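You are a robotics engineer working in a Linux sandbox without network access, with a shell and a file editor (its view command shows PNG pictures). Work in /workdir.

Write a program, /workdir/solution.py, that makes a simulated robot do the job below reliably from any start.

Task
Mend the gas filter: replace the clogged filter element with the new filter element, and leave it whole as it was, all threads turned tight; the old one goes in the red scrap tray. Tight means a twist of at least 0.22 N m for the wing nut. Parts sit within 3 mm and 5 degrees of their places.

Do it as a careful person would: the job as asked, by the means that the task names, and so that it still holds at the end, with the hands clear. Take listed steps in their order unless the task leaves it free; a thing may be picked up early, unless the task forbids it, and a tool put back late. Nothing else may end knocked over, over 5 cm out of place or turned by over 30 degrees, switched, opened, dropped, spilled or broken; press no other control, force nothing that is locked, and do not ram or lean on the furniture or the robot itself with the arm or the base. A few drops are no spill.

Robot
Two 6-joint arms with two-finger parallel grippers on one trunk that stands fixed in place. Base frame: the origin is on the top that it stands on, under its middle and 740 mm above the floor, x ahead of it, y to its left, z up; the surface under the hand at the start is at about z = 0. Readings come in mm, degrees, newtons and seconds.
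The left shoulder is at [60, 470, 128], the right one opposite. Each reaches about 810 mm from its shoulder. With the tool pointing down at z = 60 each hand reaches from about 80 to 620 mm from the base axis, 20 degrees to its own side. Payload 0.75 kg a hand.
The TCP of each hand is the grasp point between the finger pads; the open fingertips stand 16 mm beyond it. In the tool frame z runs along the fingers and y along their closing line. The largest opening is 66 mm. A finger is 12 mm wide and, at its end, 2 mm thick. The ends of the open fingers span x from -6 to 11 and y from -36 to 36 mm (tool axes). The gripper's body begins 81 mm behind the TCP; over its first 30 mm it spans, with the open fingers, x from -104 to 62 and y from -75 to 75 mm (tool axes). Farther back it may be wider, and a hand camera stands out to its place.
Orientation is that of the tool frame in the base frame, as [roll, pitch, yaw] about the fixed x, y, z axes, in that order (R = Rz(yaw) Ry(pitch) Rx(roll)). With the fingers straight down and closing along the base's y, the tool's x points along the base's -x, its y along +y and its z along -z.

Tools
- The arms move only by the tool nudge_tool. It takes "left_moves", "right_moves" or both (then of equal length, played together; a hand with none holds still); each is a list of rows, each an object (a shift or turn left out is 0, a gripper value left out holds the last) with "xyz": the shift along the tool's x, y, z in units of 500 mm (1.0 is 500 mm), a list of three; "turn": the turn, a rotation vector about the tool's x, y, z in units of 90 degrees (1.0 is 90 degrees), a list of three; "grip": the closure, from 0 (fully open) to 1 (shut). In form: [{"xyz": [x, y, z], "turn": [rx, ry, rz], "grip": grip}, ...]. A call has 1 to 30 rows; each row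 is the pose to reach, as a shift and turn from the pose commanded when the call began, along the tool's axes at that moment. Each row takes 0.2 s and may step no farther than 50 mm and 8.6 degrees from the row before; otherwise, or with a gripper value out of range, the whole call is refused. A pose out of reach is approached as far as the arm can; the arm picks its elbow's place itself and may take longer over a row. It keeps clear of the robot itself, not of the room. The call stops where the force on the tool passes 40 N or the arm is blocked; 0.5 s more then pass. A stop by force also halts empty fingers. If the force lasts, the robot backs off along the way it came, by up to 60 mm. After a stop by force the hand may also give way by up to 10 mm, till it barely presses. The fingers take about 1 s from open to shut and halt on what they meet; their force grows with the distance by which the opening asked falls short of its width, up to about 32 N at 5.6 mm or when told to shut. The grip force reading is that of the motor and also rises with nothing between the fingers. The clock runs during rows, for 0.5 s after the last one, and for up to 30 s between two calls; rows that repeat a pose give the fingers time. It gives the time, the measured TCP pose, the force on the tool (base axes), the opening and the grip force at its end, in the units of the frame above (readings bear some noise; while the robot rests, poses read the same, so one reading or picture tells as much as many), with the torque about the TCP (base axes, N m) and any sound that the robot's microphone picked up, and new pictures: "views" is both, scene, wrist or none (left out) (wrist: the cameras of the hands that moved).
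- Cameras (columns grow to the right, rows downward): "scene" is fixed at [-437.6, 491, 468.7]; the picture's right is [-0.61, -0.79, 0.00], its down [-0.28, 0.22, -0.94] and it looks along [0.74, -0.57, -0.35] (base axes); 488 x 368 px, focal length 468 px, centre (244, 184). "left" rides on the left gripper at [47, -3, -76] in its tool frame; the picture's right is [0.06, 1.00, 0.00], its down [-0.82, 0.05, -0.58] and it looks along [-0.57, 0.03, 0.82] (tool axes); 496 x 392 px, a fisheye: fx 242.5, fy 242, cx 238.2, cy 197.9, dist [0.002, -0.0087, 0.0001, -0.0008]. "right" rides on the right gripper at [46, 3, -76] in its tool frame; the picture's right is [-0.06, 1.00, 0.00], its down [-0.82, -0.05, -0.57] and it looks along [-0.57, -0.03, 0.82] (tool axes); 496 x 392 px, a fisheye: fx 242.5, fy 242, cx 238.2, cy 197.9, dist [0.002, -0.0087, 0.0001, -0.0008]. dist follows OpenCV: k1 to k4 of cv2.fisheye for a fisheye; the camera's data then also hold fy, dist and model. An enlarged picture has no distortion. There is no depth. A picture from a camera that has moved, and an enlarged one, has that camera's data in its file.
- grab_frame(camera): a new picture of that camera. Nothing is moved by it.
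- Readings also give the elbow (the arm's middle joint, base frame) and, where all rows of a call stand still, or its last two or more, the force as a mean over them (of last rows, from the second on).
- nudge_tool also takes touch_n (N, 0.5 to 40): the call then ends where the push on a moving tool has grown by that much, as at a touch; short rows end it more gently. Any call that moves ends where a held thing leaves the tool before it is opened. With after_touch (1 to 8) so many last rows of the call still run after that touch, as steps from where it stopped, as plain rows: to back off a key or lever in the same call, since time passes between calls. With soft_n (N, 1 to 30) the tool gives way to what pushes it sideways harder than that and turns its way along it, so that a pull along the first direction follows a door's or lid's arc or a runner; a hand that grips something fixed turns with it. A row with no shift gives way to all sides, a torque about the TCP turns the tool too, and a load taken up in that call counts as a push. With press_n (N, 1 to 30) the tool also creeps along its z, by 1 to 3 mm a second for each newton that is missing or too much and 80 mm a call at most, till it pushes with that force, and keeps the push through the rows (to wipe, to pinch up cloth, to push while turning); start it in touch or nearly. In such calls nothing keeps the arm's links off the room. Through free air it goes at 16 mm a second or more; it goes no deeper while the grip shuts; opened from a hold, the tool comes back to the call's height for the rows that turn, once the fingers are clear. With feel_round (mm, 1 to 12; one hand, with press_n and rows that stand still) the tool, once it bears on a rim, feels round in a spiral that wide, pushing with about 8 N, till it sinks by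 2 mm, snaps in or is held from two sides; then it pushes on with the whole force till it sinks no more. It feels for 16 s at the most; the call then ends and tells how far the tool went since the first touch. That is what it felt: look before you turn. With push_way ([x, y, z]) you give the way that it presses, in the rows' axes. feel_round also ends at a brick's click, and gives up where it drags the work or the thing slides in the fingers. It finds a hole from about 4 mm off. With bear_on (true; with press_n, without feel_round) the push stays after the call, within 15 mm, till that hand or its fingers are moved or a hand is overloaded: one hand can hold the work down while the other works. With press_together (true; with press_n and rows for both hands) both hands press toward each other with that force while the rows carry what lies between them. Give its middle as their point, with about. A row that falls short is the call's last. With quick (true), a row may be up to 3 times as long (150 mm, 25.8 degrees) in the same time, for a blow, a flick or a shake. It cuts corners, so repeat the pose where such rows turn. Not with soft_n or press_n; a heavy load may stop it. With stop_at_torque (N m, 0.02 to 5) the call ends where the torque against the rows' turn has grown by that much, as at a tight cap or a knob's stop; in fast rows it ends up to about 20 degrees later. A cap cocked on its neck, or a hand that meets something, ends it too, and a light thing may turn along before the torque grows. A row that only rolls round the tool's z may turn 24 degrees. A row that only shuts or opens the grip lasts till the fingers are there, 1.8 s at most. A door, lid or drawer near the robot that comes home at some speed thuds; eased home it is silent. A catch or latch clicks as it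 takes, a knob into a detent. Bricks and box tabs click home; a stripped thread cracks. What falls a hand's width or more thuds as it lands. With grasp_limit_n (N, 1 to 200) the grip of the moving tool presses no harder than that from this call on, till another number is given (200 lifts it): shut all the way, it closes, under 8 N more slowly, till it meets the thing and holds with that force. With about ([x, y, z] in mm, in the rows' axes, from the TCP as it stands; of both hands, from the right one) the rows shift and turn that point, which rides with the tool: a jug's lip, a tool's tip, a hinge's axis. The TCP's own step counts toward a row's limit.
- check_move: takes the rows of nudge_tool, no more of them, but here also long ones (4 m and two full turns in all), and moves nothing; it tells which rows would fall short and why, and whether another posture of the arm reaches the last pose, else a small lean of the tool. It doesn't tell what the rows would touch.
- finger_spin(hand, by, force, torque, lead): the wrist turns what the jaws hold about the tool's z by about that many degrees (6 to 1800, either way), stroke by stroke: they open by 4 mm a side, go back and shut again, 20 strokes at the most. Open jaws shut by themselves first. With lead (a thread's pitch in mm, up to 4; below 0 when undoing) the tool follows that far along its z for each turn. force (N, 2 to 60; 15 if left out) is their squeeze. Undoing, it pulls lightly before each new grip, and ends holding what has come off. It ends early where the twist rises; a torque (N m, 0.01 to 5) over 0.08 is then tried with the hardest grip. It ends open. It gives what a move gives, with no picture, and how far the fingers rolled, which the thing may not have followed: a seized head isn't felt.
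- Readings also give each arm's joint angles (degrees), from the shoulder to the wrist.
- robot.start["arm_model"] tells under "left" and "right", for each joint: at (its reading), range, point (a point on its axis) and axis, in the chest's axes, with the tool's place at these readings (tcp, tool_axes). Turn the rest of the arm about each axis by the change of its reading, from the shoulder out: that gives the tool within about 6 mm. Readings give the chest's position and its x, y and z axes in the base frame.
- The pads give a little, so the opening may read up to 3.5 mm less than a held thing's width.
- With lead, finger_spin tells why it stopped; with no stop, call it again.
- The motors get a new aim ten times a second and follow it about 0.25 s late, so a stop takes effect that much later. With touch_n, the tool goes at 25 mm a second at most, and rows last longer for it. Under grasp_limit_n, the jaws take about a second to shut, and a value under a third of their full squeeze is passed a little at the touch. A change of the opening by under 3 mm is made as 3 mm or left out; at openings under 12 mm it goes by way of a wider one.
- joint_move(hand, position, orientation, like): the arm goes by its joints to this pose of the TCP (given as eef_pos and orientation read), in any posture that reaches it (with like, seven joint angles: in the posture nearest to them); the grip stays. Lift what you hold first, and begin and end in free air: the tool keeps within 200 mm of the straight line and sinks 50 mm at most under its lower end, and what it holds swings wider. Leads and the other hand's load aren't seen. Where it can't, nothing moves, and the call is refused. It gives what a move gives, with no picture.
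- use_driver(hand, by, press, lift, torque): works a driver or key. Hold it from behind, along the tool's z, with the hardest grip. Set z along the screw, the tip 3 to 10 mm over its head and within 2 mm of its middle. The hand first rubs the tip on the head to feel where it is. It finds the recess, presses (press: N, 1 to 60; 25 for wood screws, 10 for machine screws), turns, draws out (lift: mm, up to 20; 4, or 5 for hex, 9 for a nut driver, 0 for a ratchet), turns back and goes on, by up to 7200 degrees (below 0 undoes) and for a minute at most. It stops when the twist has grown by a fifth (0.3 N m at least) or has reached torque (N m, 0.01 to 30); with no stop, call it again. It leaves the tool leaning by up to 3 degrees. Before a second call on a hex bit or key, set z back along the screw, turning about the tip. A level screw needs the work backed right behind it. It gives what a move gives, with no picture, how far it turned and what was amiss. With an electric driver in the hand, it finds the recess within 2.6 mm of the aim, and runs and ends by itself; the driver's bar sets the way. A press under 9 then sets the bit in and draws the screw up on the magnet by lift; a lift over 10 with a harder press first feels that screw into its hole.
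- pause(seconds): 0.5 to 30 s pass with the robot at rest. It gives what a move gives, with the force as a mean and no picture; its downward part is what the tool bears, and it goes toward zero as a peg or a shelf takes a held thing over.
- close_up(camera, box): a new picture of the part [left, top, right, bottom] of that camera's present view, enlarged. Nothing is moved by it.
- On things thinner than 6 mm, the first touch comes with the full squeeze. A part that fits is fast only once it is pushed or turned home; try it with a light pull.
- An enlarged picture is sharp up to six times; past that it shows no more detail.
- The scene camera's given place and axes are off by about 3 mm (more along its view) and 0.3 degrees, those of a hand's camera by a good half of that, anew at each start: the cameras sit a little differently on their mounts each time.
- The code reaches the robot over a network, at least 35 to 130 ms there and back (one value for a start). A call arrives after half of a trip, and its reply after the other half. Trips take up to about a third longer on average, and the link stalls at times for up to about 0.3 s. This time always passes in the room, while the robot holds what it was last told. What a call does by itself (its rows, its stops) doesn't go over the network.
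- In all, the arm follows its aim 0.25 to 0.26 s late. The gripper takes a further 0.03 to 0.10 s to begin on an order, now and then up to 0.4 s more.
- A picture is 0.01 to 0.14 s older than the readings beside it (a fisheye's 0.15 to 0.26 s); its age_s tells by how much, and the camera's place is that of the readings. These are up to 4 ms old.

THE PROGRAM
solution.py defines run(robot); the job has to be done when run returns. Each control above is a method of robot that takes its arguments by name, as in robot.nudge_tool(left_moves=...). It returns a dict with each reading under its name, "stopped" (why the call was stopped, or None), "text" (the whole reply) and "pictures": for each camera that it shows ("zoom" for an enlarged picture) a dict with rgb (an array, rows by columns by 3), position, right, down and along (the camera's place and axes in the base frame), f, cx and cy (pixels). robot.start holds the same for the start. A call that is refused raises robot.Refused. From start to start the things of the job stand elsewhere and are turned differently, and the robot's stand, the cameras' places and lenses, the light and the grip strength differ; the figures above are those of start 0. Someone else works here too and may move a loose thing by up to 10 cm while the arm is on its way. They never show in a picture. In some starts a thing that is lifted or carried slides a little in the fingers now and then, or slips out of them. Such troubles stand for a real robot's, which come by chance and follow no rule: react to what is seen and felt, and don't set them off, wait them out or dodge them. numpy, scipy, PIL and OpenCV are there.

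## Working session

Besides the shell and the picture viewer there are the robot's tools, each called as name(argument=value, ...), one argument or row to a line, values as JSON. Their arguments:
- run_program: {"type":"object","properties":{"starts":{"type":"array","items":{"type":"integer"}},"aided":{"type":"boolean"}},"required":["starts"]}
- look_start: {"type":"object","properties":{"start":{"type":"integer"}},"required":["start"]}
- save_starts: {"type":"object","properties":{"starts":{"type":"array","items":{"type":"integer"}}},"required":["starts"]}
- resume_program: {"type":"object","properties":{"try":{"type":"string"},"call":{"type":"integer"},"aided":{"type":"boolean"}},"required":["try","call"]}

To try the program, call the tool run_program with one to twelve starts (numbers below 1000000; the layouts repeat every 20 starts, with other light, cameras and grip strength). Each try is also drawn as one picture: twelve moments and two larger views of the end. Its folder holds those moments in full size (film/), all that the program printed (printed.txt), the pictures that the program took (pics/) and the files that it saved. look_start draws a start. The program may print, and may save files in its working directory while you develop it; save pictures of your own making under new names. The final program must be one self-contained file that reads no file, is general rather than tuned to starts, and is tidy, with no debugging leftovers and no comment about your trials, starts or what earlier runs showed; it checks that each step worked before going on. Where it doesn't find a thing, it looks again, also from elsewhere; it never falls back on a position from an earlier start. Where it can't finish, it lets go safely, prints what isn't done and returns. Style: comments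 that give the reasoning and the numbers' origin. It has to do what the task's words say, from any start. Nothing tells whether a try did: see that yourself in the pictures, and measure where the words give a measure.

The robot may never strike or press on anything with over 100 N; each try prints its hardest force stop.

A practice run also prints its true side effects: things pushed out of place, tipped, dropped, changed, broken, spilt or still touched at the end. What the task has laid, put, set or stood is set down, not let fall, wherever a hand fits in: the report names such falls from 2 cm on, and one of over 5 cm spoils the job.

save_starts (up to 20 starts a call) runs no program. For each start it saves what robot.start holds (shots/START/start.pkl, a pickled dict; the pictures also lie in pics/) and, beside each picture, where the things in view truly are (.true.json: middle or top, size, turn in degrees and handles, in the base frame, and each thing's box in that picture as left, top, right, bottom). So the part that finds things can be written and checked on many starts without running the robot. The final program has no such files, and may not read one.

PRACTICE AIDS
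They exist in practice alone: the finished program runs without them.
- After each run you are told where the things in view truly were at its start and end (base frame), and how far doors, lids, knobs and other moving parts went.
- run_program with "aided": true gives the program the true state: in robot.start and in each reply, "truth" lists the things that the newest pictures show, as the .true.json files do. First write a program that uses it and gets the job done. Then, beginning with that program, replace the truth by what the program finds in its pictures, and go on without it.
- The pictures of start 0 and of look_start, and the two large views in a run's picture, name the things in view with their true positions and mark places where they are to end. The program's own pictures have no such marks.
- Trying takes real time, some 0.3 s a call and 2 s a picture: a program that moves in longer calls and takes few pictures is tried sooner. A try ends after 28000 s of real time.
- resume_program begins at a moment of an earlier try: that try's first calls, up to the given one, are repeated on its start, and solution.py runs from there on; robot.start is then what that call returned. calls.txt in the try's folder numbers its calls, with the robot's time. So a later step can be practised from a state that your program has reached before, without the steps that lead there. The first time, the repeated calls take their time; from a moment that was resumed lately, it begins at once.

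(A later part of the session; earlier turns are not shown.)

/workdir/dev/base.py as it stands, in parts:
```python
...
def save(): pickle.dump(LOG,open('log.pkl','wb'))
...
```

View /workdir/runs/041_start305/film.png

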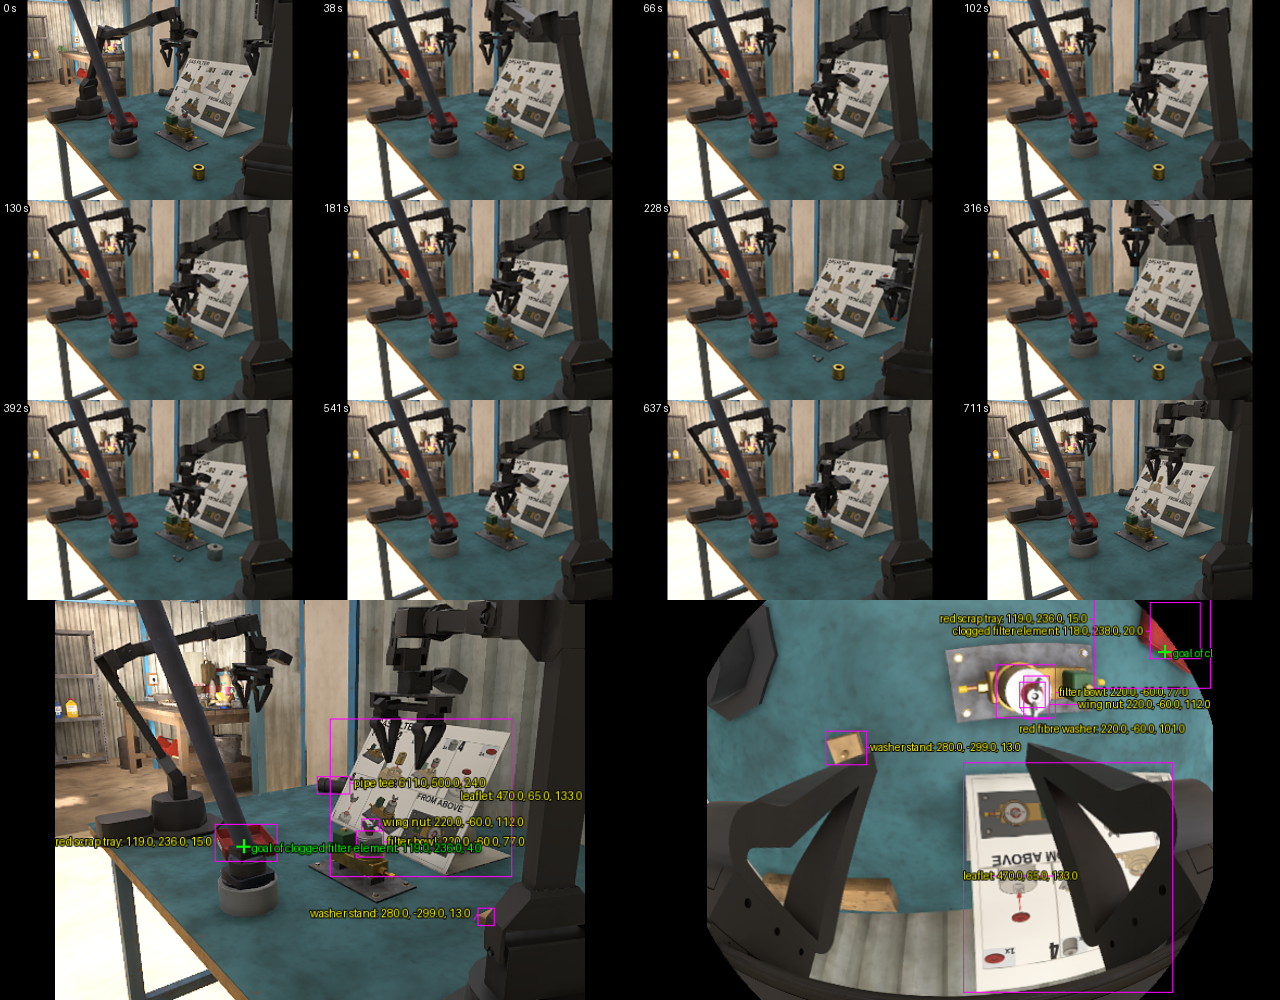

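run_program(
  starts=[310,311,312,313,314,315,316,317,318,319],
)

```text
start 310: the program ran to its end; ended at 718 s after 577 calls; force stops 0; side effects: none; picture: runs/042_start310/film.png
truly, at the start (base frame, mm): new filter element middle [186.0, -286.0, 16.0], turned -115.0 degrees; filter bowl middle [270.0, -160.0, 77.0], turned -90.0 degrees; red fibre washer middle [270.0, -160.0, 101.0], turned -90.0 degrees; wing nut middle [270.0, -160.0, 112.0], turned -90.0 degrees; scrap top [157.0, 88.0, 4.0], turned -117.0 degrees; washer stand middle [330.0, -400.0, 13.0], turned -90.0 degrees; pipe tee middle [661.0, 400.0, 24.0], turned -65.0 degrees; leaflet middle [493.0, -44.0, 133.0], turned -100.0 degrees
truly, at the end (base frame, mm): filter bowl middle [270.0, -159.0, 77.0], turned -91.0 degrees; red fibre washer middle [270.0, -160.0, 101.0], turned -90.0 degrees; wing nut middle [270.0, -160.0, 112.0], turned -21.0 degrees; clogged filter element middle [156.0, 94.0, 20.0], turned -92.0 degrees; scrap top [157.0, 88.0, 4.0], turned -117.0 degrees; washer stand middle [329.0, -400.0, 13.0], turned -90.0 degrees; leaflet middle [493.0, -44.0, 133.0], turned -100.0 degrees; pipe tee middle [661.0, 400.0, 24.0], turned -65.0 degrees; red scrap tray middle [157.0, 88.0, 15.0], turned -117.0 degrees
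The wing nut is tight, with a twist of about 0.36 N m.
The filter is mended.

start 311: the program ran to its end; ended at 793 s after 584 calls; force stops 0; side effects: none; picture: runs/042_start311/film.png
truly, at the start (base frame, mm): new filter element middle [72.0, -127.0, 16.0], turned 34.0 degrees; filter bowl middle [270.0, -60.0, 77.0], turned -90.0 degrees; red fibre washer middle [270.0, -60.0, 101.0], turned -90.0 degrees; wing nut middle [270.0, -60.0, 112.0], turned -90.0 degrees; scrap top [175.0, 186.0, 4.0], turned -91.0 degrees; leaflet middle [530.0, -71.0, 133.0], turned -84.0 degrees; red scrap tray middle [175.0, 186.0, 15.0], turned -91.0 degrees; washer stand middle [330.0, -300.0, 13.0], turned -90.0 degrees
truly, at the end (base frame, mm): new filter element middle [270.0, -60.0, 70.0], turned 39.0 degrees; filter bowl middle [270.0, -60.0, 77.0], turned -111.0 degrees; red fibre washer middle [269.0, -59.0, 101.0], turned -85.0 degrees; wing nut middle [270.0, -60.0, 112.0], turned -19.0 degrees; clogged filter element middle [173.0, 177.0, 20.0], turned -88.0 degrees; scrap top [175.0, 186.0, 4.0], turned -91.0 degrees; washer stand middle [331.0, -299.0, 13.0], turned -90.0 degrees; leaflet middle [530.0, -71.0, 133.0], turned -84.0 degrees; red scrap tray middle [175.0, 186.0, 15.0], turned -91.0 degrees
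The wing nut is tight, with a twist of about 0.41 N m.
The filter is mended.

start 312: the program ran to its end; ended at 760 s after 604 calls; force stops 0; side effects: none; picture: runs/042_start312/film.png
truly, at the start (base frame, mm): new filter element middle [264.0, -180.0, 16.0], turned 39.0 degrees; filter bowl middle [170.0, -160.0, 77.0], turned -90.0 degrees; red fibre washer middle [170.0, -160.0, 101.0], turned -90.0 degrees; wing nut middle [170.0, -160.0, 112.0], turned -90.0 degrees; scrap top [126.0, 131.0, 4.0], turned -76.0 degrees; washer stand middle [230.0, -400.0, 13.0], turned -90.0 degrees; pipe tee middle [560.0, 400.0, 24.0], turned -65.0 degrees; leaflet middle [446.0, -143.0, 133.0], turned -103.0 degrees
truly, at the end (base frame, mm): new filter element middle [170.0, -160.0, 70.0], turned -5.0 degrees; filter bowl middle [170.0, -160.0, 77.0], turned -90.0 degrees; red fibre washer middle [169.0, -160.0, 101.0], turned 1.0 degrees; wing nut middle [170.0, -160.0, 112.0], turned -5.0 degrees; clogged filter element middle [125.0, 131.0, 20.0], turned -91.0 degrees; scrap top [126.0, 131.0, 4.0], turned -76.0 degrees; washer stand middle [230.0, -400.0, 13.0], turned -90.0 degrees; leaflet middle [446.0, -143.0, 133.0], turned -103.0 degrees; pipe tee middle [560.0, 400.0, 24.0], turned -65.0 degrees; red scrap tray middle [126.0, 131.0, 15.0], turned -76.0 degrees
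The wing nut is tight, with a twist of about 0.40 N m.
The filter is mended.

start 313: the program ran to its end; ended at 773 s after 592 calls; force stops 0; side effects: none; picture: runs/042_start313/film.png
truly, at the start (base frame, mm): new filter element middle [366.0, -23.0, 16.0], turned -163.0 degrees; filter bowl middle [270.0, -60.0, 77.0], turned -90.0 degrees; red fibre washer middle [270.0, -60.0, 101.0], turned -90.0 degrees; wing nut middle [270.0, -60.0, 112.0], turned -90.0 degrees; scrap top [212.0, 194.0, 4.0], turned -123.0 degrees; leaflet middle [538.0, -78.0, 133.0], turned -92.0 degrees; red scrap tray middle [212.0, 194.0, 15.0], turned -123.0 degrees; washer stand middle [330.0, -300.0, 13.0], turned -90.0 degrees
truly, at the end (base frame, mm): new filter element middle [270.0, -60.0, 70.0], turned 106.0 degrees; filter bowl middle [270.0, -61.0, 77.0], turned -89.0 degrees; red fibre washer middle [270.0, -61.0, 101.0], turned -89.0 degrees; wing nut middle [270.0, -60.0, 112.0], turned -19.0 degrees; clogged filter element middle [220.0, 201.0, 20.0], turned -2.0 degrees; scrap top [212.0, 194.0, 4.0], turned -123.0 degrees; washer stand middle [330.0, -301.0, 13.0], turned -90.0 degrees; leaflet middle [538.0, -78.0, 133.0], turned -92.0 degrees; red scrap tray middle [212.0, 194.0, 15.0], turned -123.0 degrees
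The wing nut is tight, with a twist of about 0.37 N m.
The filter is mended.

start 314: the program ran to its end; ended at 853 s after 704 calls; force stops 0; side effects: none; picture: runs/042_start314/film.png
truly, at the start (base frame, mm): new filter element middle [227.0, -148.0, 16.0], turned -49.0 degrees; filter bowl middle [270.0, 40.0, 77.0], turned -90.0 degrees; red fibre washer middle [270.0, 40.0, 101.0], turned -90.0 degrees; wing nut middle [270.0, 40.0, 112.0], turned -90.0 degrees; scrap top [139.0, 223.0, 4.0], turned -122.0 degrees; washer stand middle [330.0, -200.0, 13.0], turned -90.0 degrees; red scrap tray middle [139.0, 223.0, 15.0], turned -122.0 degrees; leaflet middle [568.0, 138.0, 133.0], turned -73.0 degrees
truly, at the end (base frame, mm): new filter element middle [270.0, 40.0, 70.0], turned -43.0 degrees; filter bowl middle [270.0, 41.0, 77.0], turned -75.0 degrees; red fibre washer middle [270.0, 41.0, 101.0], turned -50.0 degrees; wing nut middle [270.0, 40.0, 112.0], turned -8.0 degrees; clogged filter element middle [141.0, 214.0, 20.0], turned -57.0 degrees; scrap top [138.0, 222.0, 4.0], turned -122.0 degrees; washer stand middle [328.0, -201.0, 13.0], turned -90.0 degrees; leaflet middle [568.0, 138.0, 133.0], turned -73.0 degrees; red scrap tray middle [138.0, 222.0, 15.0], turned -122.0 degrees
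The wing nut is tight, with a twist of about 0.38 N m.
The filter is mended.

start 315: the program ran to its end; ended at 713 s after 559 calls; force stops 0; side effects: none; picture: runs/042_start315/film.png
truly, at the start (base frame, mm): new filter element middle [145.0, -307.0, 16.0], turned -49.0 degrees; filter bowl middle [220.0, -160.0, 77.0], turned -90.0 degrees; red fibre washer middle [220.0, -160.0, 101.0], turned -90.0 degrees; wing nut middle [220.0, -160.0, 112.0], turned -90.0 degrees; scrap top [203.0, 117.0, 4.0], turned -124.0 degrees; washer stand middle [280.0, -400.0, 13.0], turned -90.0 degrees; pipe tee middle [611.0, 400.0, 24.0], turned -65.0 degrees
truly, at the end (base frame, mm): filter bowl middle [220.0, -159.0, 77.0], turned -90.0 degrees; red fibre washer middle [221.0, -159.0, 101.0], turned -90.0 degrees; wing nut middle [220.0, -160.0, 112.0], turned -12.0 degrees; clogged filter element middle [202.0, 123.0, 20.0], turned -125.0 degrees; scrap top [203.0, 117.0, 4.0], turned -124.0 degrees; washer stand middle [279.0, -401.0, 13.0], turned -90.0 degrees; leaflet middle [517.0, -107.0, 133.0], turned -81.0 degrees; red scrap tray middle [203.0, 117.0, 15.0], turned -124.0 degrees; pipe tee middle [611.0, 400.0, 24.0], turned -65.0 degrees
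The wing nut is tight, with a twist of about 0.37 N m.
The filter is mended.

start 316: the program ran to its end; ended at 717 s after 559 calls; force stops 0; side effects: none; picture: runs/042_start316/film.png
truly, at the start (base frame, mm): new filter element middle [224.0, -190.0, 16.0], turned -145.0 degrees; filter bowl middle [270.0, -60.0, 77.0], turned -90.0 degrees; red fibre washer middle [270.0, -60.0, 101.0], turned -90.0 degrees; wing nut middle [270.0, -60.0, 112.0], turned -90.0 degrees; scrap top [169.0, 193.0, 4.0], turned -117.0 degrees; washer stand middle [330.0, -300.0, 13.0], turned -90.0 degrees; leaflet middle [521.0, -48.0, 133.0], turned -99.0 degrees; red scrap tray middle [169.0, 193.0, 15.0], turned -117.0 degrees
truly, at the end (base frame, mm): new filter element middle [270.0, -60.0, 70.0], turned -136.0 degrees; filter bowl middle [269.0, -60.0, 77.0], turned -95.0 degrees; red fibre washer middle [270.0, -60.0, 101.0], turned -90.0 degrees; wing nut middle [270.0, -60.0, 112.0], turned -10.0 degrees; clogged filter element middle [169.0, 192.0, 20.0], turned -166.0 degrees; scrap top [169.0, 192.0, 4.0], turned -117.0 degrees; washer stand middle [328.0, -301.0, 13.0], turned -90.0 degrees; leaflet middle [521.0, -48.0, 133.0], turned -99.0 degrees; red scrap tray middle [169.0, 192.0, 15.0], turned -117.0 degrees
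The wing nut is tight, with a twist of about 0.38 N m.
The filter is mended.

start 317: the program ran to its end; ended at 768 s after 584 calls; force stops 0; side effects: none; picture: runs/042_start317/film.png
truly, at the start (base frame, mm): new filter element middle [107.0, -307.0, 16.0], turned 17.0 degrees; filter bowl middle [270.0, -160.0, 77.0], turned -90.0 degrees; red fibre washer middle [270.0, -160.0, 101.0], turned -90.0 degrees; wing nut middle [270.0, -160.0, 112.0], turned -90.0 degrees; scrap top [145.0, 128.0, 4.0], turned -110.0 degrees; washer stand middle [330.0, -400.0, 13.0], turned -90.0 degrees; leaflet middle [456.0, -126.0, 133.0], turned -87.0 degrees; pipe tee middle [660.0, 400.0, 24.0], turned -65.0 degrees
truly, at the end (base frame, mm): filter bowl middle [270.0, -161.0, 77.0], turned -91.0 degrees; red fibre washer middle [270.0, -160.0, 101.0], turned -157.0 degrees; wing nut middle [270.0, -160.0, 112.0], turned -19.0 degrees; clogged filter element middle [146.0, 136.0, 20.0], turned -95.0 degrees; scrap top [145.0, 128.0, 4.0], turned -110.0 degrees; leaflet middle [456.0, -126.0, 133.0], turned -87.0 degrees; washer stand middle [331.0, -400.0, 13.0], turned -90.0 degrees; pipe tee middle [660.0, 400.0, 24.0], turned -65.0 degrees
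The wing nut is tight, with a twist of about 0.38 N m.
The filter is mended.

start 318: the program ran to its end; ended at 756 s after 592 calls; force stops 0; side effects: none; picture: runs/042_start318/film.png
truly, at the start (base frame, mm): new filter element middle [321.0, -61.0, 16.0], turned -103.0 degrees; filter bowl middle [220.0, -110.0, 77.0], turned -90.0 degrees; red fibre washer middle [220.0, -110.0, 101.0], turned -90.0 degrees; wing nut middle [220.0, -110.0, 112.0], turned -90.0 degrees; scrap top [117.0, 151.0, 4.0], turned -60.0 degrees; leaflet middle [518.0, -42.0, 133.0], turned -108.0 degrees; red scrap tray middle [117.0, 151.0, 15.0], turned -60.0 degrees; washer stand middle [280.0, -350.0, 13.0], turned -90.0 degrees
truly, at the end (base frame, mm): new filter element middle [220.0, -109.0, 70.0], turned 146.0 degrees; filter bowl middle [220.0, -109.0, 77.0], turned -91.0 degrees; red fibre washer middle [220.0, -109.0, 101.0], turned -44.0 degrees; wing nut middle [220.0, -110.0, 112.0], turned -10.0 degrees; clogged filter element middle [117.0, 149.0, 20.0], turned -51.0 degrees; scrap top [117.0, 151.0, 4.0], turned -60.0 degrees; washer stand middle [281.0, -349.0, 13.0], turned -90.0 degrees; leaflet middle [518.0, -42.0, 133.0], turned -108.0 degrees; red scrap tray middle [117.0, 151.0, 15.0], turned -60.0 degrees; pipe tee middle [611.0, 450.0, 24.0], turned -65.0 degrees
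The wing nut is tight, with a twist of about 0.37 N m.
The filter is mended.

start 319: the program ran to its end; ended at 647 s after 517 calls; force stops 0; side effects: none; picture: runs/042_start319/film.png
truly, at the start (base frame, mm): new filter element middle [212.0, -302.0, 16.0], turned 105.0 degrees; filter bowl middle [220.0, -160.0, 77.0], turned -90.0 degrees; red fibre washer middle [220.0, -160.0, 101.0], turned -90.0 degrees; wing nut middle [220.0, -160.0, 112.0], turned -90.0 degrees; scrap top [131.0, 130.0, 4.0], turned -118.0 degrees; washer stand middle [280.0, -400.0, 13.0], turned -90.0 degrees; pipe tee middle [610.0, 400.0, 24.0], turned -65.0 degrees; leaflet middle [533.0, -38.0, 133.0], turned -69.0 degrees
truly, at the end (base frame, mm): filter bowl middle [220.0, -160.0, 77.0], turned -91.0 degrees; red fibre washer middle [220.0, -161.0, 101.0], turned -90.0 degrees; wing nut middle [220.0, -160.0, 112.0], turned -9.0 degrees; clogged filter element middle [132.0, 140.0, 20.0], turned -159.0 degrees; scrap top [131.0, 130.0, 4.0], turned -118.0 degrees; washer stand middle [280.0, -400.0, 13.0], turned -90.0 degrees; pipe tee middle [610.0, 400.0, 24.0], turned -65.0 degrees; leaflet middle [533.0, -38.0, 133.0], turned -69.0 degrees
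The wing nut is tight, with a twist of about 0.37 N m.
The filter is mended.
```

```bash
cd /workdir && cat > /tmp/lastyellow.py <<'E'
import sys,glob,numpy as np,cv2
from PIL import Image
ims=[]
for d in sys.argv[1:]:
    best=None
    for f in sorted(glob.glob(d+'/pics/*_zoom.png')):
        a=np.array(Image.open(f).convert('RGB')).astype(float);r,g,b=a[...,0],a[...,1],a[...,2]
        m=(((np.minimum(r,g)-b)/(a.mean(-1)+10)>.3)&(g>.88*r)&(g>130)).astype(np.uint8)
        cs,h=cv2.findContours(m,cv2.RETR_CCOMP,cv2.CHAIN_APPROX_SIMPLE)
        for c,(_,_,_,p) in zip(cs,h[0] if h is not None else []):
            if p>=0 and cv2.contourArea(c)>1500 and 2<cv2.contourArea(cs[p])/cv2.contourArea(c)<3.4: best=f
    im=np.array(Image.open(best).convert('RGB').resize((240,240)));cv2.putText(im,d[-3:]+' '+best.split('/')[-1][:3],(3,16),0,.55,(255,255,255),1);ims.append(im)
Image.fromarray(np.hstack(ims)).save('/tmp/a.png')
E
python3 /tmp/lastyellow.py runs/041_start304 runs/041_start305 runs/041_start307
```

```text
Traceback (most recent call last):
AttributeError: 'NoneType' object has no attribute 'seek'

During handling of the above exception, another exception occurred:

Traceback (most recent call last):
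  File "/tmp/lastyellow.py", line 12, in <module>
    im=np.array(Image.open(best).convert('RGB').resize((240,240)));cv2.putText(im,d[-3:]+' '+best.split('/')[-1][:3],(3,16),0,.55,(255,255,255),1);ims.append(im)
                ~~~~~~~~~~^^^^^^
AttributeError: 'NoneType' object has no attribute 'read'
```

View /tmp/a.png

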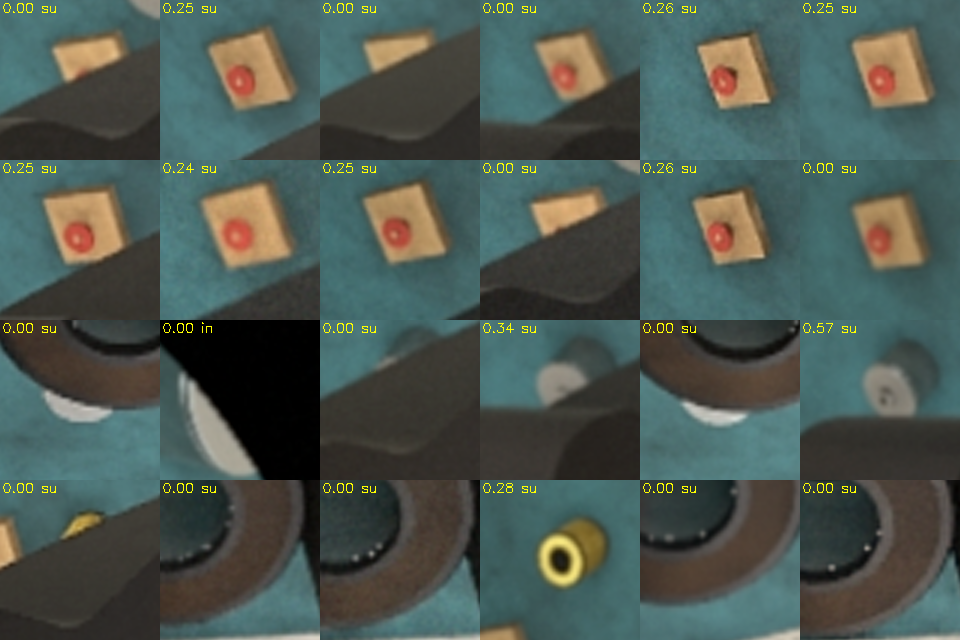

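```bash
cd /workdir; md5sum solution.py keep/final_v5.py; wc -l solution.py; ls runs | tail -22; ls runs/041_start304; ls runs/041_start304/pics | grep -v json | tr '\n' ' '; echo; cat runs/041_start304/printed.txt | head -50; ls runs/041_start304/film
```

```text
244758bccdb50becef45440a74c39c72  solution.py
244758bccdb50becef45440a74c39c72  keep/final_v5.py
1576 solution.py
040_start185
040_start194
041_start300
041_start301
041_start302
041_start303
041_start304
041_start305
041_start306
041_start307
041_start308
041_start309
042_start310
042_start311
042_start312
042_start313
042_start314
042_start315
042_start316
042_start317
042_start318
042_start319
calls.txt
film
film.png
pics
printed.txt
solution.py
000_left.png 000_right.png 000_scene.png 004_zoom.png 009_right.png 013_zoom.png 016_zoom.png 020_zoom.png 025_zoom.png 028_zoom.png 033_right.png 035_zoom.png 038_zoom.png 041_right.png 045_right.png 050_right.png 055_zoom.png 057_zoom.png 061_zoom.png 173_right.png 177_zoom.png 184_zoom.png 189_zoom.png 200_zoom.png 205_right.png 207_zoom.png 211_zoom.png 213_zoom.png 225_zoom.png 230_zoom.png 243_zoom.png 248_right.png 252_zoom.png 260_zoom.png 265_zoom.png 278_zoom.png 283_right.png 288_right.png 292_zoom.png 296_right.png 305_right.png 311_right.png 313_zoom.png 318_zoom.png 326_zoom.png 332_zoom.png 334_zoom.png 351_zoom.png 353_zoom.png 359_right.png 361_zoom.png 366_zoom.png 375_zoom.png 381_zoom.png 383_zoom.png 395_zoom.png 397_zoom.png 402_right.png 404_zoom.png 408_zoom.png 416_zoom.png 422_zoom.png 424_zoom.png 433_zoom.png 435_zoom.png 441_right.png 443_zoom.png 448_zoom.png 455_zoom.png 463_zoom.png 465_zoom.png 
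The wing nut is tight, with a twist of about 0.40 N m.
The filter is mended.
00_0s.png
01_38s.png
02_63s.png
03_98s.png
04_125s.png
05_175s.png
06_217s.png
07_301s.png
08_373s.png
09_512s.png
10_605s.png
11_698s.png
```

```bash
cd /workdir; cat > /tmp/ye.py <<'E'
import glob, os, cv2, numpy as np
runs = ['041_start304','041_start305','041_start307','042_start310','042_start315','042_start317','042_start319']
rows=[]
for r in runs:
    fs = sorted(glob.glob(f'runs/{r}/pics/*_zoom.png'))
    fs = [f for f in fs if 255 <= int(os.path.basename(f)[:3]) <= 400]
    idx = np.linspace(0,len(fs)-1,min(12,len(fs))).round().astype(int)
    t=[]
    for i in idx:
        im=cv2.resize(cv2.imread(fs[i]),(160,140))
        cv2.putText(im,r[-3:]+':'+os.path.basename(fs[i])[:3],(2,12),0,0.42,(0,0,255),1)
        t.append(im)
    while len(t)<12: t.append(np.zeros((140,160,3),np.uint8))
    rows.append(np.hstack(t))
cv2.imwrite('/tmp/newel.png',np.vstack(rows))
E
python3 /tmp/ye.py && ls -la /tmp/newel.png
```

```text
-rw-r--r-- 1 agent agent 2745707 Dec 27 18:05 /tmp/newel.png
```

View /tmp/newel.png

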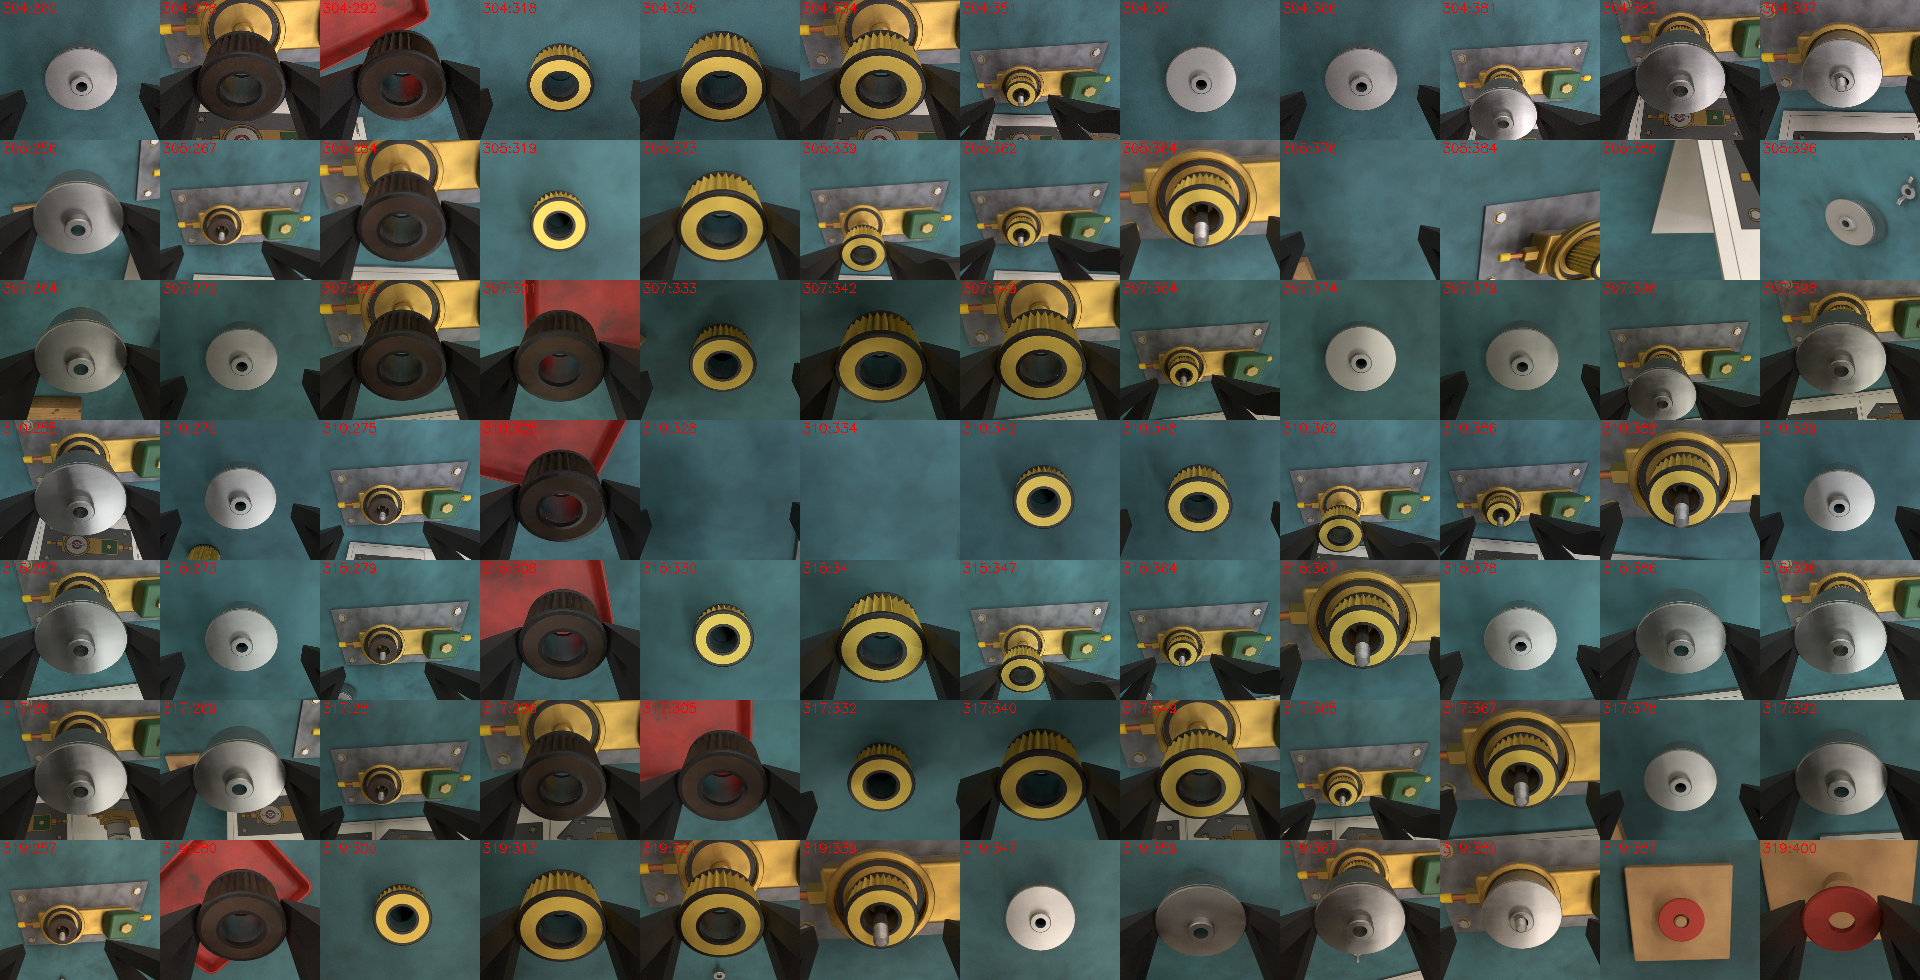

